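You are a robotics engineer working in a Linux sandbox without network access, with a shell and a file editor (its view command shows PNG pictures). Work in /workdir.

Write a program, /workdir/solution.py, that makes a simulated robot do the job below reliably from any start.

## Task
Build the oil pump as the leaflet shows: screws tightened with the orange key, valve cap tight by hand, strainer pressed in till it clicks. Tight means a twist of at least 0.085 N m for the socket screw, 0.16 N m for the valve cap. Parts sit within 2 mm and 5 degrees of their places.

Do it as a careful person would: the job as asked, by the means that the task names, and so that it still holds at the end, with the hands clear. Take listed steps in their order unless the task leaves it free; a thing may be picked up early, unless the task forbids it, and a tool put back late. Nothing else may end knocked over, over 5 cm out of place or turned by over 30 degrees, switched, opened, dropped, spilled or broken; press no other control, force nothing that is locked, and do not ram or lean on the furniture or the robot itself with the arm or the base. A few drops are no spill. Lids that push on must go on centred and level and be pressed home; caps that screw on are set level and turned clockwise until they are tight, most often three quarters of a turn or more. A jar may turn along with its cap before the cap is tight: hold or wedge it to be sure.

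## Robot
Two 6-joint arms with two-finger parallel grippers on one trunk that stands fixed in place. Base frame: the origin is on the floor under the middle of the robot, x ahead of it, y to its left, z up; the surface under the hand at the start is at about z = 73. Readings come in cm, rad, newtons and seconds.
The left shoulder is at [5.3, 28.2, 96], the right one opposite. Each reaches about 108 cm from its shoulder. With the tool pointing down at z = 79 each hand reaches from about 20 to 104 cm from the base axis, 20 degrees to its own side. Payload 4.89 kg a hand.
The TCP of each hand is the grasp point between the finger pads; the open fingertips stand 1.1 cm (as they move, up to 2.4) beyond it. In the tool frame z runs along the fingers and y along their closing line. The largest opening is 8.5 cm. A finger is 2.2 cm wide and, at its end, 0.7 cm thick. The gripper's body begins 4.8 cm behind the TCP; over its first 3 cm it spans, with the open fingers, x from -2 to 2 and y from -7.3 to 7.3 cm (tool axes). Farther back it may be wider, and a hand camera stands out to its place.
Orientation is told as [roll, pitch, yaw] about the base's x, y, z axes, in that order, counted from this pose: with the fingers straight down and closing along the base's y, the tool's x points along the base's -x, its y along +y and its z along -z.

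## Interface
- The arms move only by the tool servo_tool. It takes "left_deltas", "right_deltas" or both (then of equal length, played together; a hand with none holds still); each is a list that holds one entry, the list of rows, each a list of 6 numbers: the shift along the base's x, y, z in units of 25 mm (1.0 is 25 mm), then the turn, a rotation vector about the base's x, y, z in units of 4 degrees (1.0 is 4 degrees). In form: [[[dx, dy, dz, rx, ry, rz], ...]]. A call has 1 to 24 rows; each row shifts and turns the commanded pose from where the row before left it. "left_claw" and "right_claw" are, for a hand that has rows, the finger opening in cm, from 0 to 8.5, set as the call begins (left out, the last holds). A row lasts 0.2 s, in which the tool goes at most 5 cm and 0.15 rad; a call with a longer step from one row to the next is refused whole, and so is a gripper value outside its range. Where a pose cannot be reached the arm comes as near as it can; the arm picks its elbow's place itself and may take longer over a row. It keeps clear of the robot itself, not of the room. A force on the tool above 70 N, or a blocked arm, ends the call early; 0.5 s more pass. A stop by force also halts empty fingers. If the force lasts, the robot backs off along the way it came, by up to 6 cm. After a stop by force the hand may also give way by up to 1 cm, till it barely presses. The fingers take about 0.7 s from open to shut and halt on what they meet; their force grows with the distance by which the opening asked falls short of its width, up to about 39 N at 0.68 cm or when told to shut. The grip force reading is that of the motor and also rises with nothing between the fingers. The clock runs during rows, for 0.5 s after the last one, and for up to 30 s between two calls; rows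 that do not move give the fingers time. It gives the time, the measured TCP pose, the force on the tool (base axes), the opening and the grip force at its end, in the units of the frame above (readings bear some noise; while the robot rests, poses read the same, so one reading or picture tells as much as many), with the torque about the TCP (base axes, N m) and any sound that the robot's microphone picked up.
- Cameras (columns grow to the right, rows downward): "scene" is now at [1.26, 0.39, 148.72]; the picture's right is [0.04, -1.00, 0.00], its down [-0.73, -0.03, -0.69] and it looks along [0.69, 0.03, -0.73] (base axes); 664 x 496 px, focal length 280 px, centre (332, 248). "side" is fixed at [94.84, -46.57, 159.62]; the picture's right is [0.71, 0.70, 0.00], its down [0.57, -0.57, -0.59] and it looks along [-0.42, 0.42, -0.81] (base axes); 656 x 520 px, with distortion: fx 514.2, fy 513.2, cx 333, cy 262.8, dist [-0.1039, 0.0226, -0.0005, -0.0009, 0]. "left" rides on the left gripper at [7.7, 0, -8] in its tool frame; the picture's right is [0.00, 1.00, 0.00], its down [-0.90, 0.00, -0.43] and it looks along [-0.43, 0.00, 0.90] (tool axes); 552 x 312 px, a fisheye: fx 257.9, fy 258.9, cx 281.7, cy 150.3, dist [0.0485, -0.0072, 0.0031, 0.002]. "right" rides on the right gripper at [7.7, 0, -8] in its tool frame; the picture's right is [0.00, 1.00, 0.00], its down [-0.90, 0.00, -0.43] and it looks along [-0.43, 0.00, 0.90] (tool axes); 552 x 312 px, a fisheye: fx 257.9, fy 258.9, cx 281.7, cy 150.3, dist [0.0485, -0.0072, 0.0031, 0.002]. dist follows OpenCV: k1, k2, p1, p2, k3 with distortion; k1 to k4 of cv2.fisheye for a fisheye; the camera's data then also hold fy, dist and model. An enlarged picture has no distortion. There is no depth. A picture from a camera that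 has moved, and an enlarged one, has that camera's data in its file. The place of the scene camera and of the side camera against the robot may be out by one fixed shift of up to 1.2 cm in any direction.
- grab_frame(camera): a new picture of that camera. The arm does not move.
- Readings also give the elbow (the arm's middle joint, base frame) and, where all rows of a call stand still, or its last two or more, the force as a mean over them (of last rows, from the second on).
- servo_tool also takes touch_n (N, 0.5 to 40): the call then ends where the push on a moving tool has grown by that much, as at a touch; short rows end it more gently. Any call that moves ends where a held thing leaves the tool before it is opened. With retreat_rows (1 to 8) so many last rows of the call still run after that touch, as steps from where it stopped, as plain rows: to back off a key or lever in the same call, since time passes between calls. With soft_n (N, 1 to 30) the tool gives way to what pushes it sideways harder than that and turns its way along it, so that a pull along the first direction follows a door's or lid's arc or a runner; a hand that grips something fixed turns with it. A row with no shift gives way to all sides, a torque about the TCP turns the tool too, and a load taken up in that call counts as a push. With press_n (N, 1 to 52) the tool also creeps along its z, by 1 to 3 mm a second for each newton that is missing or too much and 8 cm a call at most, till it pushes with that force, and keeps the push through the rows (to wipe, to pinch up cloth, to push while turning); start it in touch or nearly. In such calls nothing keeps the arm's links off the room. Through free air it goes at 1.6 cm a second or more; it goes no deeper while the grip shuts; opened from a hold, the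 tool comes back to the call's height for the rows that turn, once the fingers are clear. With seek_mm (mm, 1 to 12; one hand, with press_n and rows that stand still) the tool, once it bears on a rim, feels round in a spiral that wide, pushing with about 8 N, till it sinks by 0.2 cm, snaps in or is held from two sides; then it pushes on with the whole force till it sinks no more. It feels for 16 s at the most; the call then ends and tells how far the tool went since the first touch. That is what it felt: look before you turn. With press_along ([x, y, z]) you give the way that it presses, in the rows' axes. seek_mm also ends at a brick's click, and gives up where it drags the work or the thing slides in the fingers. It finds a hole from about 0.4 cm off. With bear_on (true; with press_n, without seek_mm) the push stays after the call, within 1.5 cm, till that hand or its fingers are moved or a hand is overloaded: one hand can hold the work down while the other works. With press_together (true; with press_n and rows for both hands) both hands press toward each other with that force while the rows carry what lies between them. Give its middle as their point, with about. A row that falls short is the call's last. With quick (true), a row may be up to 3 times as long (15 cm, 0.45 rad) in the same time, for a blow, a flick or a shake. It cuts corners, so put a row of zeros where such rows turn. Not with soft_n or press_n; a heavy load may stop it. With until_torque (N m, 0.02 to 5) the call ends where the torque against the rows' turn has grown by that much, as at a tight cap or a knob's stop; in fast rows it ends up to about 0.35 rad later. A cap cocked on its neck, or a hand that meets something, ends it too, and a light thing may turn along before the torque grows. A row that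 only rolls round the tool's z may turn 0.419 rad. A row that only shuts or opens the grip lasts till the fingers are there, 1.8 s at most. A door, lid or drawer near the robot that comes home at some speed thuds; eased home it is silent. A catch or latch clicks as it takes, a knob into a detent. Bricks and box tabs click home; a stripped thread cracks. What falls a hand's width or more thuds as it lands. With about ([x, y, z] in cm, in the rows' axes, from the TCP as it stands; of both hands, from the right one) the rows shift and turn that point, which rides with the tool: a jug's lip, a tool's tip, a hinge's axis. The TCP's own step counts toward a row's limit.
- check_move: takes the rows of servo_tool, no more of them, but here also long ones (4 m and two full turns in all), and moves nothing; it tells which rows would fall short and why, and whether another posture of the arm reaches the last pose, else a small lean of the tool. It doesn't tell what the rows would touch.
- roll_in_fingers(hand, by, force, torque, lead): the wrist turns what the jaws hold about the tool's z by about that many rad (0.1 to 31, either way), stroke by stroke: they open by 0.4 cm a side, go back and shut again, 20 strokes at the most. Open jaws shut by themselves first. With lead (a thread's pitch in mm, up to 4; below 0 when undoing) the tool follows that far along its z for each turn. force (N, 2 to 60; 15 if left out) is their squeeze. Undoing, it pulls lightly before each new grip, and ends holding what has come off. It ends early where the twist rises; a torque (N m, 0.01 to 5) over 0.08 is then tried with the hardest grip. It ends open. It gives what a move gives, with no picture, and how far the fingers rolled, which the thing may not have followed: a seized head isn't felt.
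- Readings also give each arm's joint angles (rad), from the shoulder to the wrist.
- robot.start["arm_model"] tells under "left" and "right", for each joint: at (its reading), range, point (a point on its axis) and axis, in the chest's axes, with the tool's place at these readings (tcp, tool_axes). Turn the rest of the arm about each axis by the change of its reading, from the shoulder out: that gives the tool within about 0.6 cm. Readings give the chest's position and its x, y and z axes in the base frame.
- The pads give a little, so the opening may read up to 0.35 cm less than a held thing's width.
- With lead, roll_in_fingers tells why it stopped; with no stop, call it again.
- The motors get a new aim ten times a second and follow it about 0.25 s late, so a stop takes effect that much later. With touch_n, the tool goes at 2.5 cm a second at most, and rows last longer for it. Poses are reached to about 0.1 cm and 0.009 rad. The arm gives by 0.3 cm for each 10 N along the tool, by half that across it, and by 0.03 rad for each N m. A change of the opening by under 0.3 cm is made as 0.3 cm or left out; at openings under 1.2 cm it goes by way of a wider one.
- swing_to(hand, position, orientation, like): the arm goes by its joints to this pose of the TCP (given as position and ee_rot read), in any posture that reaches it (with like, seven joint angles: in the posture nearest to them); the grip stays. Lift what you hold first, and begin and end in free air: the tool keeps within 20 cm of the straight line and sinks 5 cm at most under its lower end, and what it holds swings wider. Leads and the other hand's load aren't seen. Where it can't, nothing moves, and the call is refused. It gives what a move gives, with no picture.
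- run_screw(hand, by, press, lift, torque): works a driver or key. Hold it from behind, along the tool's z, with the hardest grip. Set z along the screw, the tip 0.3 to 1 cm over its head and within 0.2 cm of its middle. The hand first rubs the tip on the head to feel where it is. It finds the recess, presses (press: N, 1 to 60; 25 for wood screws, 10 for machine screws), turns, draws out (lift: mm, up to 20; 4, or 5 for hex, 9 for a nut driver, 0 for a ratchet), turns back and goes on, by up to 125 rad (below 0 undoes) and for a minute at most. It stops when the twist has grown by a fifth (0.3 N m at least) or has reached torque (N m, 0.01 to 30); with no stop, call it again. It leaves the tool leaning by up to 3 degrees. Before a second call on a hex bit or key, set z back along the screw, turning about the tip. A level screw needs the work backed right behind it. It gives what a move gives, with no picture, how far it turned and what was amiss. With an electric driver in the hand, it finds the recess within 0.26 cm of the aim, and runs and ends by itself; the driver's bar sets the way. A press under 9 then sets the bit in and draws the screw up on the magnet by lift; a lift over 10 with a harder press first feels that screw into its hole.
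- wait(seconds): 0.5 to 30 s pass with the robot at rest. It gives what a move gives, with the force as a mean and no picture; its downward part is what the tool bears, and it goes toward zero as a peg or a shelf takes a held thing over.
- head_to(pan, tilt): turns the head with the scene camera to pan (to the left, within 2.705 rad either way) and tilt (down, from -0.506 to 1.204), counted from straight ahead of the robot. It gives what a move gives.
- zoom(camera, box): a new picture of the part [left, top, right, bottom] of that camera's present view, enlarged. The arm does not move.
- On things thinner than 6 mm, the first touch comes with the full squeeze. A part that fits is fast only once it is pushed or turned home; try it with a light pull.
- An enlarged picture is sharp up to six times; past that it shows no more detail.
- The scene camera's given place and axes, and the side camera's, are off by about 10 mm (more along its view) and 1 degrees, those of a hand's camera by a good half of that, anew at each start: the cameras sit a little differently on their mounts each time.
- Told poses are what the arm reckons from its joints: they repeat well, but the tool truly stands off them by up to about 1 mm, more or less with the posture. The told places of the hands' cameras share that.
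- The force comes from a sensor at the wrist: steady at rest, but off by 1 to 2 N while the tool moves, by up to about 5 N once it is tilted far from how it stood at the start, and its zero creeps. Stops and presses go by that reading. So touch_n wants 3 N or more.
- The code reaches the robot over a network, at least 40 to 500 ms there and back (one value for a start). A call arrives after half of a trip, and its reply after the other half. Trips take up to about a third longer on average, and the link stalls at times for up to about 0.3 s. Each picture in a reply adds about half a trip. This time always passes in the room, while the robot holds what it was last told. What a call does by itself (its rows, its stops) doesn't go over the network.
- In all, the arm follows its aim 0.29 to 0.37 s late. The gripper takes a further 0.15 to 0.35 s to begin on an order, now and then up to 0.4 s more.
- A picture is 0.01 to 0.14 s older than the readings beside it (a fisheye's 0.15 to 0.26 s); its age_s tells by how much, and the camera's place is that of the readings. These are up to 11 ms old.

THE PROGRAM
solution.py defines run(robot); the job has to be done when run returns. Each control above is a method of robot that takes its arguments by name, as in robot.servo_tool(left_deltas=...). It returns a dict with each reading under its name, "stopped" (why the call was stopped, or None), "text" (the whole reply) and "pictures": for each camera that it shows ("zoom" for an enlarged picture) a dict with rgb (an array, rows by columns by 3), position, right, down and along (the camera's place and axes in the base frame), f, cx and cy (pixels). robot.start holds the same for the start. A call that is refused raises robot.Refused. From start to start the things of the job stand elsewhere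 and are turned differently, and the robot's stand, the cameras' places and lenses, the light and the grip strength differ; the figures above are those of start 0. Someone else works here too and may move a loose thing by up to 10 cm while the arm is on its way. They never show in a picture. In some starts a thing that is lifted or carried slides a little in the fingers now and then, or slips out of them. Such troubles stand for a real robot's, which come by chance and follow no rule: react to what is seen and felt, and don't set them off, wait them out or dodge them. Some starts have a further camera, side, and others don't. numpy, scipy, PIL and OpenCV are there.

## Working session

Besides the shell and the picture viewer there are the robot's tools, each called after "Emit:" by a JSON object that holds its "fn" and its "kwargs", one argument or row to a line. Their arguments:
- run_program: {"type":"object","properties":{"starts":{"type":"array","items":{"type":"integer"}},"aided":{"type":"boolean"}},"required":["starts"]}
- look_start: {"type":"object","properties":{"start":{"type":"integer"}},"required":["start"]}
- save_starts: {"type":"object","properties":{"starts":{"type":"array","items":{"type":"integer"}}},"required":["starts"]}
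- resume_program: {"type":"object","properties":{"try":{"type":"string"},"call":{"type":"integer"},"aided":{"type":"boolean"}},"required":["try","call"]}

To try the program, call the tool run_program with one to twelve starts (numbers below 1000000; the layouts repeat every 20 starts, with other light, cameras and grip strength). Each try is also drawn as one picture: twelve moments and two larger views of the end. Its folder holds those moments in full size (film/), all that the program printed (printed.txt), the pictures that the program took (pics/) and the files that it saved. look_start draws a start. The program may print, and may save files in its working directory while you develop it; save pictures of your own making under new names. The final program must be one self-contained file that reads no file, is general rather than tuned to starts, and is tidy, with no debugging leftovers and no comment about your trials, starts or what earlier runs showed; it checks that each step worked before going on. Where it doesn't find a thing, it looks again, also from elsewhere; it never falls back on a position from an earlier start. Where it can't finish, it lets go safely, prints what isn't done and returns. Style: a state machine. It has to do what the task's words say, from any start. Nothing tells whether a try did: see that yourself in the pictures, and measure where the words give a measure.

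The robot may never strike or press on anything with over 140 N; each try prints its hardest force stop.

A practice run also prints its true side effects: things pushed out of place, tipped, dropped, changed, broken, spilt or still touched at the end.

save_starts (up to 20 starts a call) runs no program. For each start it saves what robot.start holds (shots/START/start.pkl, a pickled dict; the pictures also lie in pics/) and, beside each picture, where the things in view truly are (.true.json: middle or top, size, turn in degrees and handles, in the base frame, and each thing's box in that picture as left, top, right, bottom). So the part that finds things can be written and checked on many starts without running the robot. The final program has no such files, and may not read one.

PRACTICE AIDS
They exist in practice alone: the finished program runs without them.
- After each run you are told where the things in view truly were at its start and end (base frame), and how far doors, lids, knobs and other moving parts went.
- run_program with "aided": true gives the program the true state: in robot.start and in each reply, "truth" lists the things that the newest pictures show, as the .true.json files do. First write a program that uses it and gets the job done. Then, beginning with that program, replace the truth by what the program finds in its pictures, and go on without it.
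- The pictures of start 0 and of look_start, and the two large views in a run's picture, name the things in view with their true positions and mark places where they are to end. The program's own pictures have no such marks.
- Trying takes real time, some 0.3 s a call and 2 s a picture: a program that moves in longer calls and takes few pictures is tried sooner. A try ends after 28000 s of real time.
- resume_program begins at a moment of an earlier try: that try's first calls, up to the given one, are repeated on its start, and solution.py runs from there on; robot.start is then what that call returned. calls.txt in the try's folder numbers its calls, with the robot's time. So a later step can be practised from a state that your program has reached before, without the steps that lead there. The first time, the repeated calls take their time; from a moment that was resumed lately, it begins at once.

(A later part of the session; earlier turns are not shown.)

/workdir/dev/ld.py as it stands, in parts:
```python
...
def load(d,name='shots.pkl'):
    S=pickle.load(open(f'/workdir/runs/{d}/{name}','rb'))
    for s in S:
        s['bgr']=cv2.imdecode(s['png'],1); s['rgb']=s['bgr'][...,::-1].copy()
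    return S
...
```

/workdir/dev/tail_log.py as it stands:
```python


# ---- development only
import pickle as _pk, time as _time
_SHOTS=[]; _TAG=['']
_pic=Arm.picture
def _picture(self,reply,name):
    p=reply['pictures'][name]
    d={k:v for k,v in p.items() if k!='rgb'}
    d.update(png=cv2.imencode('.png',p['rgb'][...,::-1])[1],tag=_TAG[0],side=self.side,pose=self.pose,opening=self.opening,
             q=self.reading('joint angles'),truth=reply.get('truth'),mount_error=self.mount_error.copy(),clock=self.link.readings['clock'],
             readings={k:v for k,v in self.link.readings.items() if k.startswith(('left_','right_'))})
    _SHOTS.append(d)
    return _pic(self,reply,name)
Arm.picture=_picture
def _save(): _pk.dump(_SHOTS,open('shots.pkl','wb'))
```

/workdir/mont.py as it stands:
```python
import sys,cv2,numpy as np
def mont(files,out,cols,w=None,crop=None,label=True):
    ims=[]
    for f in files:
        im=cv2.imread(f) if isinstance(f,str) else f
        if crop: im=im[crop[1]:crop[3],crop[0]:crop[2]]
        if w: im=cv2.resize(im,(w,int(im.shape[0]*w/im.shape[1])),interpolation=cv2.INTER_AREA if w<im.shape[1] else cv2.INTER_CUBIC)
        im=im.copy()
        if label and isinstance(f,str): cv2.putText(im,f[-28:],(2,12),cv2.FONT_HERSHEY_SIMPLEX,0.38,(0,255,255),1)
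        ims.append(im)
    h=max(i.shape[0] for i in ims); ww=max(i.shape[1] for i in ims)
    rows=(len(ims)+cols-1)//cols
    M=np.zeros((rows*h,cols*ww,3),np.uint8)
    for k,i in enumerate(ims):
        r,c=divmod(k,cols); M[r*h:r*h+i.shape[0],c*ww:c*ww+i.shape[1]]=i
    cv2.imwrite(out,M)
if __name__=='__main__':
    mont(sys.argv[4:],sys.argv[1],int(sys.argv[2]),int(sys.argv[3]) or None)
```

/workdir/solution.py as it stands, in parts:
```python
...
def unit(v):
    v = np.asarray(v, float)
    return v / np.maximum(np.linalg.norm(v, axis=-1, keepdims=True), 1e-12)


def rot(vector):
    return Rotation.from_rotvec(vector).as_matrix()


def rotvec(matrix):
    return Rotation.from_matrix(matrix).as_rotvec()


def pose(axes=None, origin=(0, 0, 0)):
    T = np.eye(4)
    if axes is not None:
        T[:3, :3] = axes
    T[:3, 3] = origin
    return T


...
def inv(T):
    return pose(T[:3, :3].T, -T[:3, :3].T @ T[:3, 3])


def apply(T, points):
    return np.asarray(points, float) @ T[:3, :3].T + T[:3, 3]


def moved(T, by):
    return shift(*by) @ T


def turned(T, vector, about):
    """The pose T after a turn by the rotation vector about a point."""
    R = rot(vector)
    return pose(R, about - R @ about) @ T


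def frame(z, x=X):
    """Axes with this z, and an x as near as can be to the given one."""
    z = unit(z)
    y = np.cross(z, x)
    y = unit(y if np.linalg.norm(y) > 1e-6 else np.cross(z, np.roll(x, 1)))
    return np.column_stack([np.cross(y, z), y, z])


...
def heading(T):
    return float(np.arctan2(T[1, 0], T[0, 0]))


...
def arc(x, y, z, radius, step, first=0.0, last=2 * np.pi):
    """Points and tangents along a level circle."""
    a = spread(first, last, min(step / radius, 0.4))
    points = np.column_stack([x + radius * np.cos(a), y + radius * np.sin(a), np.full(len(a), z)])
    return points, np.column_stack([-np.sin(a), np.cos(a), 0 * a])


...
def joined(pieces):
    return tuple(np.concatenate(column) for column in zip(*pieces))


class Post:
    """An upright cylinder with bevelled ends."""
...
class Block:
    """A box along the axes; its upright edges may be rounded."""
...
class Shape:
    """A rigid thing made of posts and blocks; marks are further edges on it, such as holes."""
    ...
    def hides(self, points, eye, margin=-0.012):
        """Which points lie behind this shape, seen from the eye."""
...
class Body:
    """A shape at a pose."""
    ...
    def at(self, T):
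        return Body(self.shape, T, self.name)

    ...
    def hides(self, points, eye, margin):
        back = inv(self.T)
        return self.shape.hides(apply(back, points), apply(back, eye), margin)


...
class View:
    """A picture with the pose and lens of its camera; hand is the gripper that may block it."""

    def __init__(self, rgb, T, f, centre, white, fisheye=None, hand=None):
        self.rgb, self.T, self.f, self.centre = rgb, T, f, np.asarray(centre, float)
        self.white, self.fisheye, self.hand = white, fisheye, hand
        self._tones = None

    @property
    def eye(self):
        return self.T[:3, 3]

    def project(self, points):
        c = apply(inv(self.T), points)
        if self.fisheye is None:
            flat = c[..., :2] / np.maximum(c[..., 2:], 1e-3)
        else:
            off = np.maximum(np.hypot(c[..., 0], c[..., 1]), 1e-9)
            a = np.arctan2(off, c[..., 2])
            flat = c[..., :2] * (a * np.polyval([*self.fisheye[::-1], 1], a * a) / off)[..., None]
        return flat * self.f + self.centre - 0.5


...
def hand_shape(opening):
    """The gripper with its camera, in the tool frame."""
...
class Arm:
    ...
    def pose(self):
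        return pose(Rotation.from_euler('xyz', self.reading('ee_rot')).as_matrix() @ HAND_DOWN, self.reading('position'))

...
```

View /workdir/v/a.png

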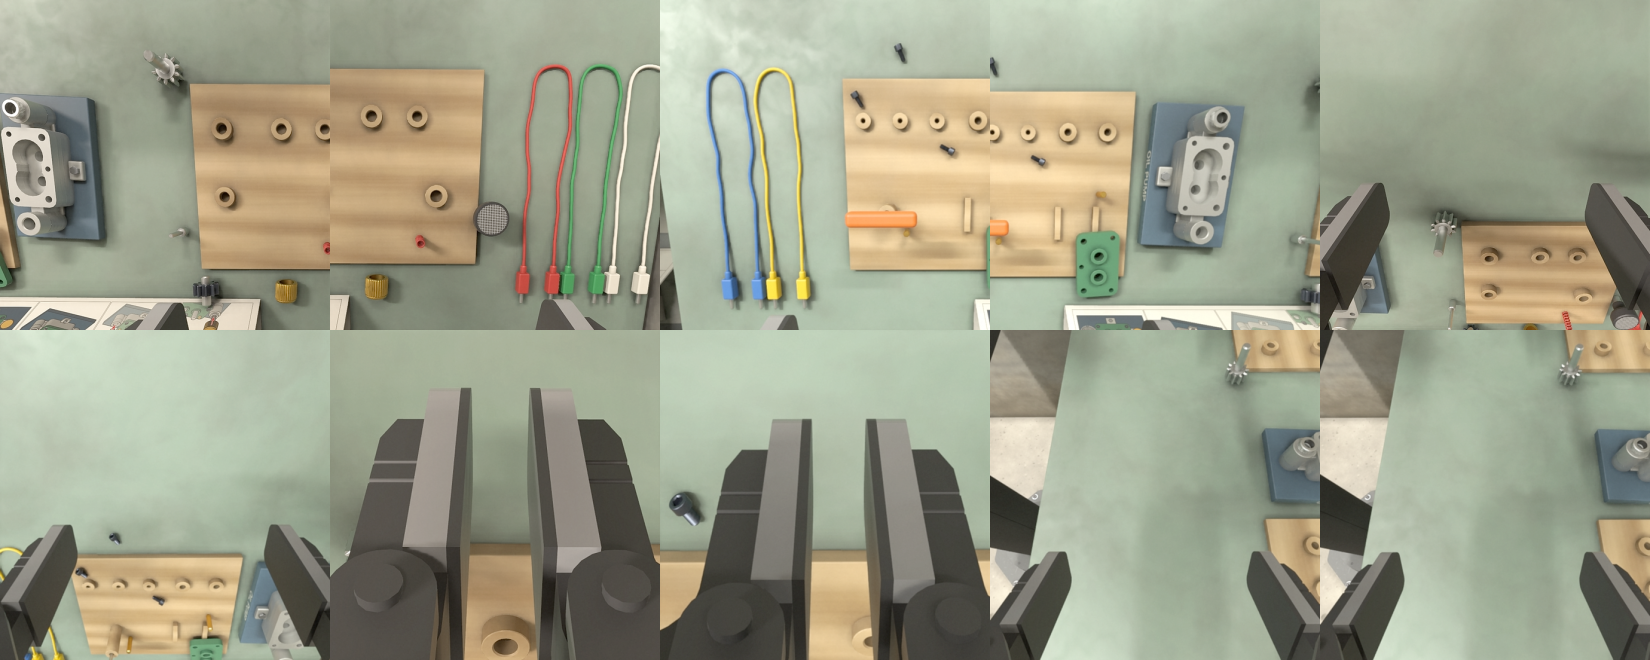

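```bash
cd /workdir
cat > src/b_things.py <<'E'


# -------------------------------------------------------------------- things

FACE = 4.6
COVER_THICKNESS = 0.8
GEAR_SEATS = (-1.5, 0.0), (1.5, 0.0)
PIN_HOLES = (-3.6, 1.9), (3.6, 1.9)
SCREW_HOLES = (-3.8, -1.9), (3.8, -1.9), (0.0, 2.2)
VALVE, INLET = (-6.4, 0.0), (6.6, 0.0)
BOARD_TOP = 0.9

PUMP = Shape(
    [Block((-9, 9), (-5.5, 5.5), (0, 1.4), 'blue'),
     Block((-4.6, 4.6), (-2.8, 2.8), (1.4, FACE), 'steel', corner=1.0),
     Block((-1.2, 1.2), (-5.0, 5.0), (1.4, 2.3), 'steel', edged=False),
     Block((-6, 6), (-0.8, 0.8), (1.4, 3.6), 'steel', edged=False),
     Post(1.4, 1.4, 5.15, 'steel', at=VALVE), Post(1.0, 5.15, 6.0, 'steel', at=VALVE, edged=False),
     Post(1.4, 1.4, 5.6, 'steel', at=INLET)],
    [arc(*at, FACE, 0.405, 0.13) for at in PIN_HOLES] + [arc(*at, FACE, 0.3, 0.1) for at in SCREW_HOLES]
    + [arc(x, y, FACE, 1.785, 0.3, np.arctan2(0, x) - 1.9, np.arctan2(0, x) + 1.9) for x, y in GEAR_SEATS]
    + [arc(*VALVE, 6.0, 0.615, 0.2), arc(*INLET, 5.6, 0.81, 0.2)], step=0.4)

COVER = Shape(
    [Block((-4.6, 4.6), (-2.8, 2.8), (0, COVER_THICKNESS), 'green', corner=1.0)]
    + [Post(1.05, COVER_THICKNESS, 1.3, 'green', at=at) for at in GEAR_SEATS],
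    [arc(*at, COVER_THICKNESS, 0.42, 0.13) for at in PIN_HOLES]
    + [arc(*at, COVER_THICKNESS, 0.34, 0.1) for at in SCREW_HOLES]
    + [arc(*at, 1.3, 0.65, 0.2) for at in GEAR_SEATS], step=0.3)


def gear_shape(height, stuff):
    return Shape([Post(0.6, 0, 1.0, 'steel', (0.12, 0)), Post(0.6, 2.6, height, 'steel', (0, 0.12)),
                  Post(1.12, 1.0, 2.6, stuff, edged=False), Post(1.7, 1.12, 2.48, stuff, edged=False)],
                 [arc(0, 0, z, 1.12, 0.2) for z in (1.0, 2.6)], step=0.13)


LONG_GEAR = gear_shape(6.4, 'steel')
SHORT_GEAR = gear_shape(4.2, 'black')
PIN = Shape([Post(0.4, 0, 2.4, 'brass', (0.12, 0.12))], step=0.1)
SCREW = Shape([Post(0.29, 0, 1.3, 'black', (0.08, 0)), Post(0.5, 1.3, 1.9, 'black', (0, 0.04))], step=0.07)
PLUNGER = Shape([Post(0.6, 0, 1.4, 'steel', (0.1, 0.1)), Post(0.3, 1.4, 4.4, 'steel', (0, 0.06))], step=0.13)
SPRING = Shape([Post(0.53, 0, 3.2, 'red')], step=0.11)
CAP = Shape([Post(1.5, 0, 2.6, 'brass', (0, 0.15))], step=0.2)
STRAINER = Shape([Post(0.7, 0, 1.2, 'steel', (0.12, 0)), Post(1.0, 1.2, 2.6, 'black'),
                  Post(2.1, 2.6, 4.0, 'black', (0.2, 0.2))], step=0.22)
KEY = Shape([Post(0.27, 0, 8.6, 'steel'), Block((-3.6, 3.6), (-0.8, 0.8), (8.6, 10.2), 'orange', corner=0.3)], step=0.3)
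E
cat > src/c_vision.py <<'E'


# -------------------------------------------------------------------- vision

class View:
    """A picture with the pose and lens of its camera; hand is the gripper that may block it."""

    def __init__(self, rgb, T, f, centre, white, fisheye=None, hand=None):
        self.rgb, self.T, self.f, self.centre = rgb, T, f, np.asarray(centre, float)
        self.white, self.fisheye, self.hand = white, fisheye, hand
        self._tones = None

    @property
    def eye(self):
        return self.T[:3, 3]

    @property
    def tones(self):
        """The picture, smoothed, with the shadows lifted."""
        if self._tones is None:
            self._tones = cv2.GaussianBlur(np.sqrt((self.rgb + np.float32(4)) / np.float32(259)), (0, 0), 0.9)
        return self._tones

    def relative_to(self, T):
        """The same picture, with its camera told in the frame T."""
        hand = self.hand and self.hand.at(inv(T) @ self.hand.T)
        return View(self.rgb, inv(T) @ self.T, self.f, self.centre, self.white, self.fisheye, hand)

    def project(self, points):
        c = apply(inv(self.T), points)
        if self.fisheye is None:
            flat = c[..., :2] / np.maximum(c[..., 2:], 1e-3)
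        else:
            off = np.maximum(np.hypot(c[..., 0], c[..., 1]), 1e-9)
            a = np.arctan2(off, c[..., 2])
            flat = c[..., :2] * (a * np.polyval([*self.fisheye[::-1], 1], a * a) / off)[..., None]
        return flat * self.f + self.centre - 0.5

    def within(self, pixels, border=2):
        height, width = self.rgb.shape[:2]
        return ((pixels >= border) & (pixels < (width - 1 - border, height - 1 - border))).all(-1)

    def shows(self, points, blockers=()):
        """Which points lie in the picture with nothing in front of them."""
        seen = self.within(self.project(points))
        for body in [*blockers, *filter(None, [self.hand])]:
            if seen.any():
                seen[seen] = ~body.hides(points[seen], self.eye, 0.03)
        return seen

    def sample(self, image, pixels):
        pixels = pixels.astype(np.float32)
        return cv2.remap(image, pixels[..., 0], pixels[..., 1], cv2.INTER_LINEAR, borderMode=cv2.BORDER_REPLICATE)

    def outline(self, body, blockers=()):
        """The body's visible edge points and tangents, in its own frame."""
        points, tangents = body.shape.outline(apply(inv(body.T), self.eye))
        seen = self.shows(apply(body.T, points), blockers)
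        return points[seen], tangents[seen]

    def edge_offsets(self, points, tangents, reach):
        """For edge points of a model: how far (cm) the nearest edge of the picture lies across each.

        Returns the offsets, a weight for each, and the directions in space that they are measured along.
        """
        rays = points - self.eye
        across = unit(np.cross(tangents, rays))
        pixels = self.project(points)
        along = unit(self.project(points + 0.01 * tangents) - pixels)
        normal = along[:, ::-1] * (1, -1)
        scale = ((self.project(points + 0.01 * across) - pixels) * normal).sum(1) / 0.01
        span = int(np.clip(reach * np.median(np.abs(scale)), 2.5, 60)) + 3
        steps = np.arange(-span, span + 1)
        line = pixels[:, None] + normal[:, None] * steps[:, None]
        before, on, after = (self.sample(self.tones, line + k * along[:, None]) for k in (-1.5, 0, 1.5))
        mean = (before + on + after) / 3
        slope = np.linalg.norm(mean[:, 2:] - mean[:, :-2], axis=2) / 2
        sideways = np.linalg.norm(after - before, axis=2)[:, 2:-2] / 3
        left, mid, right = slope[:, :-2], slope[:, 1:-1], slope[:, 2:]
        quality = (mid >= left) * (mid > right) * (sideways < 0.7 * mid) * mid ** 2 / (mid ** 2 + 0.011 ** 2)
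        best = (quality * (1 + 8 * mid) * np.exp(-(steps[2:-2] / (span - 2)) ** 2 * 1.5)).argmax(1)
        left, mid, right, quality = (a[np.arange(len(best)), best] for a in (left, mid, right, quality))
        found = steps[2:-2][best] + np.clip(0.5 * (left - right) / np.minimum(left - 2 * mid + right, -1e-9), -0.5, 0.5)
        usable = self.within(pixels) & (np.abs(scale) > 1e-3)
        return found / np.where(usable, scale, 1), quality * usable, across


def robust_step(jacobian, offsets, weights, tolerance, stiffness, pull):
    """The least-squares step that heeds only the offsets that agree, held back by a spring."""
    step = np.zeros(jacobian.shape[1])
    for width in (2.0, 1.4, 1.0):
        w = weights / (1 + ((offsets - jacobian @ step) / (width * tolerance)) ** 2) ** 2 / (3 * tolerance) ** 2
        step = np.linalg.solve((jacobian.T * w) @ jacobian + stiffness, (jacobian.T * w) @ offsets + pull)
    return step


def reaches(first, last=0.05):
    """Search widths that narrow from the first to the last."""
    return [*np.geomspace(first, last, int(np.log(max(first / last, 1)) / np.log(1.4)) + 2), last]


def fit(body, views, slack, blockers=(), give=(1, 1, 1, 0.5, 0.5, 0.5), axes=np.eye(3), about=None):
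    """Moves a body till its edges lie on those of the pictures; returns it and the share of edges that agree.

    slack is how far it may be off. give tells, for shifts along and turns about the axes, how far the
    given pose is in doubt.
    """
    about = body.shape.middle if about is None else about
    T, total, outlines = body.T, np.zeros(6), []
    stiffness = np.diag(np.asarray(give, float) ** -2)
    finest = max(0.04, 2.2 * min(np.linalg.norm(v.eye - body.middle) / v.f for v in views))
    agree = 0.0
    for index, reach in enumerate(reaches(max(slack, finest), finest)):
        if index % 3 == 0:
            outlines = [(view, *view.outline(body.at(T), blockers)) for view in views]
        centre, rows = apply(T, about), []
        for view, points, tangents in outlines:
            if len(points):
                points = apply(T, points)
                offsets, weights, across = view.edge_offsets(points, tangents @ T[:3, :3].T, reach)
                rows.append((np.hstack([across @ axes, np.cross(points - centre, across) @ axes]), offsets, weights))
        if not rows:
            return body, 0.0
        jacobian, offsets, weights = joined(rows)
        step = robust_step(jacobian, offsets, weights, 0.4 * reach, stiffness, -stiffness @ total)
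        total += step
        T = moved(turned(T, axes @ step[3:], centre), axes @ step[:3])
        agree = float(np.mean(weights * np.exp(-((offsets - jacobian @ step) / (0.7 * reach)) ** 2)))
    return body.at(T), agree


def calibrate(pump, views, slack, blockers=()):
    """Finds the pump's pose together with the error of the camera's mount; returns both and the agreement."""
    T, error, total = pump.T, np.eye(4), np.zeros(10)
    stiffness = np.diag(np.array([1, 1, 0.15, 0.1, 0.5, 0.5, 0.5, 0.015, 0.015, 0.015]) ** -2.0)
    told = [view.T for view in views]
    outlines = [view.outline(pump, blockers) for view in views]
    for reach in reaches(slack, 0.07) + [0.07] * 2:
        rows = []
        for view, (points, tangents) in zip(views, outlines):
            points = apply(T, points)
            offsets, weights, across = view.edge_offsets(points, tangents @ T[:3, :3].T, reach)
            rows.append((np.hstack([across, np.cross(points - T[:3, 3], across)[:, 2:], -across @ view.T[:3, :3],
                                    -np.cross(points - view.eye, across) @ view.T[:3, :3]]), offsets, weights))
        jacobian, offsets, weights = joined(rows)
        step = robust_step(jacobian, offsets, weights, 0.4 * reach, stiffness, -stiffness @ total)
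        total += step
        T = moved(turned(T, step[3] * Z, T[:3, 3]), step[:3])
        error = error @ pose(rot(step[7:]), step[4:7])
        for view, camera in zip(views, told):
            view.T = camera @ error
    return pump.at(T), error, float(np.mean(weights * np.exp(-((offsets - jacobian @ step) / 0.05) ** 2)))
E
cat > dev/core.py <<'E'
import glob,pickle,sys,json,time
sys.path.insert(0,'/workdir'); sys.path.insert(0,'/workdir/dev')
for _f in sorted(glob.glob('/workdir/src/*.py')): exec(compile(open(_f).read(),_f,'exec'))
from mont import mont
np.set_printoptions(precision=3,suppress=True,linewidth=170)
STARTS=[0,1,2,3,4,6,7,9,12,13,16,17]
def gam(im,g=0.7): return (255*(im/255.)**g).astype(np.uint8)
def shots(run): return pickle.load(open(f'/workdir/runs/{run}/shots.pkl','rb'))
def view(s,err=None,white=None):
    rgb=cv2.imdecode(s['png'],1)[...,::-1].copy()
    err=s['mount_error'] if err is None else err
    return View(rgb,pose(frame(s['along'],s['right']),s['position'])@err,s['f'],(s['cx'],s['cy']),s.get('white',np.ones(3)) if white is None else white,s.get('dist'),Body(hand_shape(s['opening']),s['pose']))
def draw(v,bodies,blockers=(),r=1.0,crop=None,size=None):
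    im=gam(v.rgb[...,::-1]).copy()
    for b in bodies:
        p,t=v.outline(b,blockers)
        for u in v.project(apply(b.T,p)): cv2.circle(im,(int(u[0]*16),int(u[1]*16)),int(16*r),(255,0,255),-1,cv2.LINE_AA,4)
    if crop:
        b=bodies[0]; u=v.project(b.middle); h=crop*b.shape.reach*v.f/np.linalg.norm(b.middle-v.eye)
        n=size or 250; k=n/(2*h)
        im=cv2.warpAffine(im,np.array([[k,0,n/2-k*u[0]],[0,k,n/2-k*u[1]]]),(n,n),flags=cv2.INTER_AREA if k<1 else cv2.INTER_CUBIC)
    return im
def tpose(t):
    return pose(rot(np.radians(t['yaw'])*Z),np.array(t['centre'])-[0,0,t['size'][2]/2])
E
cat > dev/t_cal.py <<'E'
from core import *
out={}
for st in STARTS:
    S=shots(f'004_start{st}'); tr=[t for t in S[15]['truth'] if t['name']=='oil pump'][0]
    for side in ('left','right'):
        V=[view(s) for s in S if s['tag']=='calib' and s['side']==side][1:]
        t=time.time()
        # crude start: fit in the first view, move the camera instead
        p0=Body(PUMP,tpose(tr)); best=max((fit(p0.at(moved(p0.T,(dx,dy,0))),V[:1],0.6) for dx in(-.5,.5) for dy in(-.5,.5)),key=lambda r:r[1])
        e0=inv(V[0].T)@p0.T@inv(best[0].T)@V[0].T
        for v in V: v.T=v.T@e0
        p,e,a=calibrate(p0,V,0.6); e=e0@e
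        per=[fit(p,[v],.1,give=(1,1,1,1e-4,1e-4,.5))[0].T[:3,3]-p.T[:3,3] for v in V]
        print(st,side,'%.2f %.2f'%(best[1],a),p.T[:3,3]-p0.T[:3,3],'%.2f'%np.degrees(heading(inv(p0.T)@p.T)),e[:3,3],np.degrees(rotvec(e[:3,:3])),'scatter',np.abs(per).max(0),'%.1fs'%(time.time()-t))
        out[st,side]=(e,p.T)
pickle.dump(out,open('cal.pkl','wb'))
mont([draw(v,[p]) for v in V],'../v/a.png',3,500)
E
cd dev; python3 t_cal.py
```

```text
0 left 0.85 0.78 [0.072 0.03  0.142] -0.45 [0.408 0.398 1.381] [ 0.238 -0.602  0.869] scatter [0.017 0.006 0.053] 0.4s
0 right 0.70 0.71 [-0.059 -0.046 -0.077] 0.00 [-0.026  0.006 -0.379] [ 0.488  0.068 -0.302] scatter [0.015 0.011 0.048] 0.4s
1 left 0.84 0.70 [-0.034  0.018  0.212] 0.04 [-0.133  0.425  1.156] [ 0.21   0.428 -0.544] scatter [0.032 0.09  0.093] 0.4s
1 right 0.86 0.75 [-0.075  0.033  0.075] 0.01 [-0.272 -0.187  0.744] [ 0.375  0.223 -0.165] scatter [0.009 0.024 0.03 ] 0.4s
2 left 0.83 0.70 [-0.007  0.034  0.001] 0.47 [-0.623  0.927  0.438] [-0.024 -0.092  0.435] scatter [0.039 0.034 0.049] 0.4s
2 right 0.84 0.74 [ 0.095  0.048 -0.017] 0.25 [ 0.272 -0.17   0.765] [ 0.523 -0.163  0.724] scatter [0.052 0.016 0.045] 0.4s
3 left 0.84 0.74 [0.009 0.009 0.055] -0.42 [ 0.419 -0.542  0.507] [ 0.282 -0.163  0.259] scatter [0.031 0.022 0.065] 0.4s
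3 right 0.86 0.72 [-0.056  0.025 -0.016] -0.81 [0.053 0.31  0.7  ] [ 0.491 -0.418  0.147] scatter [0.038 0.036 0.056] 0.4s
4 left 0.83 0.75 [0.009 0.015 0.048] 0.71 [-0.21  -0.138  1.078] [ 0.615  0.323 -0.466] scatter [0.026 0.024 0.041] 0.4s
4 right 0.86 0.79 [0.056 0.094 0.053] 0.27 [ 0.488 -0.287  1.221] [0.391 0.533 0.287] scatter [0.012 0.018 0.037] 0.4s
numpy/_core/fromnumeric.py:3860: RuntimeWarning: Mean of empty slice.
  return _methods._mean(a, axis=axis, dtype=dtype,
numpy/_core/_methods.py:144: RuntimeWarning: invalid value encountered in scalar divide
  ret = ret.dtype.type(ret / rcount)
Traceback (most recent call last):
  File "/workdir/dev/t_cal.py", line 12, in <module>
    p,e,a=calibrate(p0,V,0.6); e=e0@e
          ~~~~~~~~~^^^^^^^^^^
  File "/workdir/src/c_vision.py", line 142, in calibrate
    offsets, weights, across = view.edge_offsets(points, tangents @ T[:3, :3].T, reach)
                               ~~~~~~~~~~~~~~~~~^^^^^^^^^^^^^^^^^^^^^^^^^^^^^^^^^^^^^^^
  File "/workdir/src/c_vision.py", line 72, in edge_offsets
    span = int(np.clip(reach * np.median(np.abs(scale)), 2.5, 60)) + 3
           ~~~^^^^^^^^^^^^^^^^^^^^^^^^^^^^^^^^^^^^^^^^^^^^^^^^^^^^
ValueError: cannot convert float NaN to integer
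```

```bash
cd /workdir; ls -la . src dev; cat src/a_geometry.py
```

```text
.:
total 72
drwxr-xr-x  9 agent agent  4096 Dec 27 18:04 .
drwxr-xr-x 22 root  root   4096 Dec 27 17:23 ..
drwxr-xr-x  2 agent agent  4096 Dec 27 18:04 dev
-rw-r--r--  1 agent agent   888 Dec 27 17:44 mont.py
drwxr-xr-x  2 agent agent  4096 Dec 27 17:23 pics
drwxr-xr-x 17 agent agent  4096 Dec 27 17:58 runs
drwxr-xr-x 22 agent agent  4096 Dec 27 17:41 shots
-rw-r--r--  1 agent agent 22598 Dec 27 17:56 solution.py
drwxr-xr-x  2 agent agent  4096 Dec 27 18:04 src
drwxr-xr-x  3 agent agent  4096 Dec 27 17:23 start0
-rw-r--r--  1 agent agent   640 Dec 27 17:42 tab.py
drwxr-xr-x  2 agent agent  4096 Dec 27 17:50 v

dev:
total 56
drwxr-xr-x 2 agent agent 4096 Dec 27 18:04 .
drwxr-xr-x 9 agent agent 4096 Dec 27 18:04 ..
-rw-r--r-- 1 agent agent 1456 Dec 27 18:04 core.py
-rw-r--r-- 1 agent agent 1387 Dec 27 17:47 e1.py
-rw-r--r-- 1 agent agent 2733 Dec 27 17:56 e2.py
-rw-r--r-- 1 agent agent 2879 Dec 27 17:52 fitdim.py
-rw-r--r-- 1 agent agent 1943 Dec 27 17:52 he.json
-rw-r--r-- 1 agent agent  343 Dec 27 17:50 ld.py
-rw-r--r-- 1 agent agent 3285 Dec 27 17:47 lib0.py
-rw-r--r-- 1 agent agent  668 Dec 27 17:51 m1.py
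-rw-r--r-- 1 agent agent 2171 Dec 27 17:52 m2.py
-rw-r--r-- 1 agent agent 1364 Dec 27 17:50 ortho.py
-rw-r--r-- 1 agent agent 1005 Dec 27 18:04 t_cal.py
-rw-r--r-- 1 agent agent  701 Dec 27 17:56 tail_log.py

src:
total 44
drwxr-xr-x 2 agent agent 4096 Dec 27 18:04 .
drwxr-xr-x 9 agent agent 4096 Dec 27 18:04 ..
-rw-r--r-- 1 agent agent 9764 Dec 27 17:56 a_geometry.py
-rw-r--r-- 1 agent agent 2452 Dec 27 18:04 b_things.py
-rw-r--r-- 1 agent agent 7886 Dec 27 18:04 c_vision.py
-rw-r--r-- 1 agent agent 8455 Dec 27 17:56 d_arm.py
"""Builds the oil pump of the leaflet with two arms and their hand cameras.

Lengths are in cm, angles in rad, forces in N. A pose is a 4 x 4 matrix in the
base frame. Each part's own z axis points the way that is up in the finished
pump, and its origin lies in the middle of its lower end.
"""
import itertools

import cv2
import numpy as np
from numpy.lib.stride_tricks import sliding_window_view
from scipy import ndimage
from scipy.spatial.transform import Rotation

X, Y, Z = np.eye(3)


class Setback(Exception):
    """A step did not work out; the message says how."""


# ------------------------------------------------------------------ geometry

def unit(v):
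    v = np.asarray(v, float)
    return v / np.maximum(np.linalg.norm(v, axis=-1, keepdims=True), 1e-12)


def rot(vector):
    return Rotation.from_rotvec(vector).as_matrix()


def rotvec(matrix):
    return Rotation.from_matrix(matrix).as_rotvec()


def pose(axes=None, origin=(0, 0, 0)):
    T = np.eye(4)
    if axes is not None:
        T[:3, :3] = axes
    T[:3, 3] = origin
    return T


def shift(x=0.0, y=0.0, z=0.0):
    return pose(origin=(x, y, z))


def inv(T):
    return pose(T[:3, :3].T, -T[:3, :3].T @ T[:3, 3])


def apply(T, points):
    return np.asarray(points, float) @ T[:3, :3].T + T[:3, 3]


def moved(T, by):
    return shift(*by) @ T


def turned(T, vector, about):
    """The pose T after a turn by the rotation vector about a point."""
    R = rot(vector)
    return pose(R, about - R @ about) @ T


def frame(z, x=X):
    """Axes with this z, and an x as near as can be to the given one."""
    z = unit(z)
    y = np.cross(z, x)
    y = unit(y if np.linalg.norm(y) > 1e-6 else np.cross(z, np.roll(x, 1)))
    return np.column_stack([np.cross(y, z), y, z])


def bearing(azimuth, tilt=np.pi / 2):
    """The direction that leans from the vertical by tilt, toward the azimuth."""
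    return np.array([np.cos(azimuth) * np.sin(tilt), np.sin(azimuth) * np.sin(tilt), np.cos(tilt)])


def angle(a, b):
    return float(np.arccos(np.clip(unit(a) @ unit(b), -1, 1)))


def heading(T):
    return float(np.arctan2(T[1, 0], T[0, 0]))


def spread(low, high, step):
    """The middles of equal pieces, at most step long, between low and high."""
    count = max(1, int(np.ceil((high - low) / step - 1e-9)))
    return low + (high - low) * (np.arange(count) + 0.5) / count


def grid(*axes):
    return np.stack(np.meshgrid(*axes, indexing='ij'), -1)


def arc(x, y, z, radius, step, first=0.0, last=2 * np.pi):
    """Points and tangents along a level circle."""
    a = spread(first, last, min(step / radius, 0.4))
    points = np.column_stack([x + radius * np.cos(a), y + radius * np.sin(a), np.full(len(a), z)])
    return points, np.column_stack([-np.sin(a), np.cos(a), 0 * a])


def segment(start, end, step):
    """Points and tangents along a straight edge."""
    start, way = np.asarray(start, float), np.subtract(end, start)
    length = np.linalg.norm(way)
    points = start + spread(0, length, step)[:, None] * way / length
    return points, np.tile(way / length, (len(points), 1))


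def joined(pieces):
    return tuple(np.concatenate(column) for column in zip(*pieces))


class Post:
    """An upright cylinder with bevelled ends."""

    def __init__(self, radius, z0, z1, stuff=None, bevel=(0.0, 0.0), at=(0.0, 0.0), edged=True):
        self.radius, self.z0, self.z1, self.stuff = radius, z0, z1, stuff
        self.bevel, self.at, self.edged = bevel, np.array(at, float), edged
        self.low = np.array([at[0] - radius, at[1] - radius, z0])
        self.high = np.array([at[0] + radius, at[1] + radius, z1])

    def distance(self, p):
        side = np.hypot(p[..., 0] - self.at[0], p[..., 1] - self.at[1]) - self.radius
        below, above = self.z0 - p[..., 2], p[..., 2] - self.z1
        end = np.maximum(below, above)
        d = np.where((side > 0) & (end > 0), np.hypot(side, end), np.maximum(side, end))
        if any(self.bevel):
            cut = np.maximum(below + self.bevel[0], above + self.bevel[1]) + side
            d = np.maximum(d, cut * 0.7071)
        return d

    def edges(self, step):
        rims = {(self.z0, self.radius - self.bevel[0]), (self.z0 + self.bevel[0], self.radius),
                (self.z1, self.radius - self.bevel[1]), (self.z1 - self.bevel[1], self.radius)}
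        return [arc(*self.at, z, r, step) for z, r in sorted(rims)]

    def flanks(self, eye, step):
        """The two lines along which the eye grazes the cylinder."""
        way = eye[:2] - self.at
        far = np.linalg.norm(way)
        if far < 1.05 * self.radius or far < 0.12 * abs(eye[2] - self.z1):
            return []
        lines = []
        for sign in (-1, 1):
            a = np.arctan2(way[1], way[0]) + sign * np.arccos(self.radius / far)
            x, y = self.at + self.radius * np.array([np.cos(a), np.sin(a)])
            lines.append(segment((x, y, self.z0 + self.bevel[0]), (x, y, self.z1 - self.bevel[1]), step))
        return lines

    def surface(self, step):
        inner = self.radius - max(self.bevel)
        rings = [(z, self.radius) for z in spread(self.z0 + self.bevel[0], self.z1 - self.bevel[1], step)]
        rings += [(z, r) for z in (self.z0, self.z1) for r in spread(0, inner, step)]
        return np.concatenate([arc(*self.at, z, r, step)[0] for z, r in rings])


class Block:
    """A box along the axes; its upright edges may be rounded."""

    def __init__(self, xs, ys, zs, stuff=None, corner=0.0, edged=True):
        self.low, self.high = np.array([xs, ys, zs], float).T
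        self.stuff, self.corner, self.edged = stuff, corner, edged

    def distance(self, p):
        q = np.abs(p - (self.low + self.high) / 2) - (self.high - self.low) / 2
        a, b, end = q[..., 0] + self.corner, q[..., 1] + self.corner, q[..., 2]
        side = np.where((a > 0) & (b > 0), np.hypot(a, b), np.maximum(a, b)) - self.corner
        return np.where((side > 0) & (end > 0), np.hypot(side, end), np.maximum(side, end))

    def edges(self, step):
        (x0, y0, z0), (x1, y1, z1), c = self.low, self.high, self.corner
        lines = [segment((x0 + c, y, z), (x1 - c, y, z), step) for y in (y0, y1) for z in (z0, z1)]
        lines += [segment((x, y0 + c, z), (x, y1 - c, z), step) for x in (x0, x1) for z in (z0, z1)]
        if not c:
            lines += [segment((x, y, z0), (x, y, z1), step) for x in (x0, x1) for y in (y0, y1)]
        return lines

    def flanks(self, eye, step):
        return []

    def surface(self, step):
        counts = np.ceil((self.high - self.low) / step).astype(int) + 1
        points = grid(*map(np.linspace, self.low, self.high, counts)).reshape(-1, 3)
        return points[np.abs(self.distance(points)) < 1e-6]


class Shape:
    """A rigid thing made of posts and blocks; marks are further edges on it, such as holes."""

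    def __init__(self, solids, marks=(), step=0.2):
        self.solids, self.step = solids, step
        self.low = np.min([s.low for s in solids], 0)
        self.high = np.max([s.high for s in solids], 0)
        self.middle = (self.low + self.high) / 2
        self.reach = float(np.linalg.norm(self.high - self.low) / 2)
        self.marks = list(marks)
        self._edges, self._surface = None, {}

    def distance(self, points):
        return np.minimum.reduce([s.distance(points) for s in self.solids])

    def surface(self, step):
        """Points on the outside, and the stuff that each is made of."""
        if step not in self._surface:
            patches = [s.surface(step) for s in self.solids]
            points = np.concatenate(patches)
            stuff = np.concatenate([np.full(len(p), s.stuff or '') for p, s in zip(patches, self.solids)])
            outside = self.distance(points) > -1e-3
            self._surface[step] = points[outside], stuff[outside]
        return self._surface[step]

    def hides(self, points, eye, margin=-0.012):
        """Which points lie behind this shape, seen from the eye."""
        way = unit(eye - points)
        with np.errstate(divide='ignore', invalid='ignore'):
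            a, b = (self.low - 0.3 - points) / way, (self.high + 0.3 - points) / way
        enter = np.maximum(np.nanmax(np.minimum(a, b), 1), 0.03)
        leave = np.minimum(np.nanmin(np.maximum(a, b), 1), np.linalg.norm(eye - points, axis=1) - 2.5)
        hidden, crossing = np.zeros(len(points), bool), leave > enter
        if crossing.any():
            t = enter[crossing, None] + (leave - enter)[crossing, None] * np.linspace(0, 1, 26) ** 1.6
            samples = points[crossing, None] + t[..., None] * way[crossing, None]
            hidden[crossing] = self.distance(samples).min(1) < margin
        return hidden

    def outline(self, eye):
        """Points and tangents of the edges that the eye sees."""
        edged = [s for s in self.solids if s.edged]
        if self._edges is None:
            self._edges = joined([e for s in edged for e in s.edges(self.step)] + self.marks)
        points, tangents = joined([self._edges] + [f for s in edged for f in s.flanks(eye, self.step)])
        seen = ~self.hides(points, eye)
        return points[seen], tangents[seen]


class Body:
    """A shape at a pose."""

    def __init__(self, shape, T, name=''):
        self.shape, self.T, self.name = shape, T, name

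    @property
    def middle(self):
        return apply(self.T, self.shape.middle)

    @property
    def axis(self):
        return self.T[:3, 2]

    def at(self, T):
        return Body(self.shape, T, self.name)

    def distance(self, points):
        return self.shape.distance(apply(inv(self.T), points))

    def hides(self, points, eye, margin):
        back = inv(self.T)
        return self.shape.hides(apply(back, points), apply(back, eye), margin)
```

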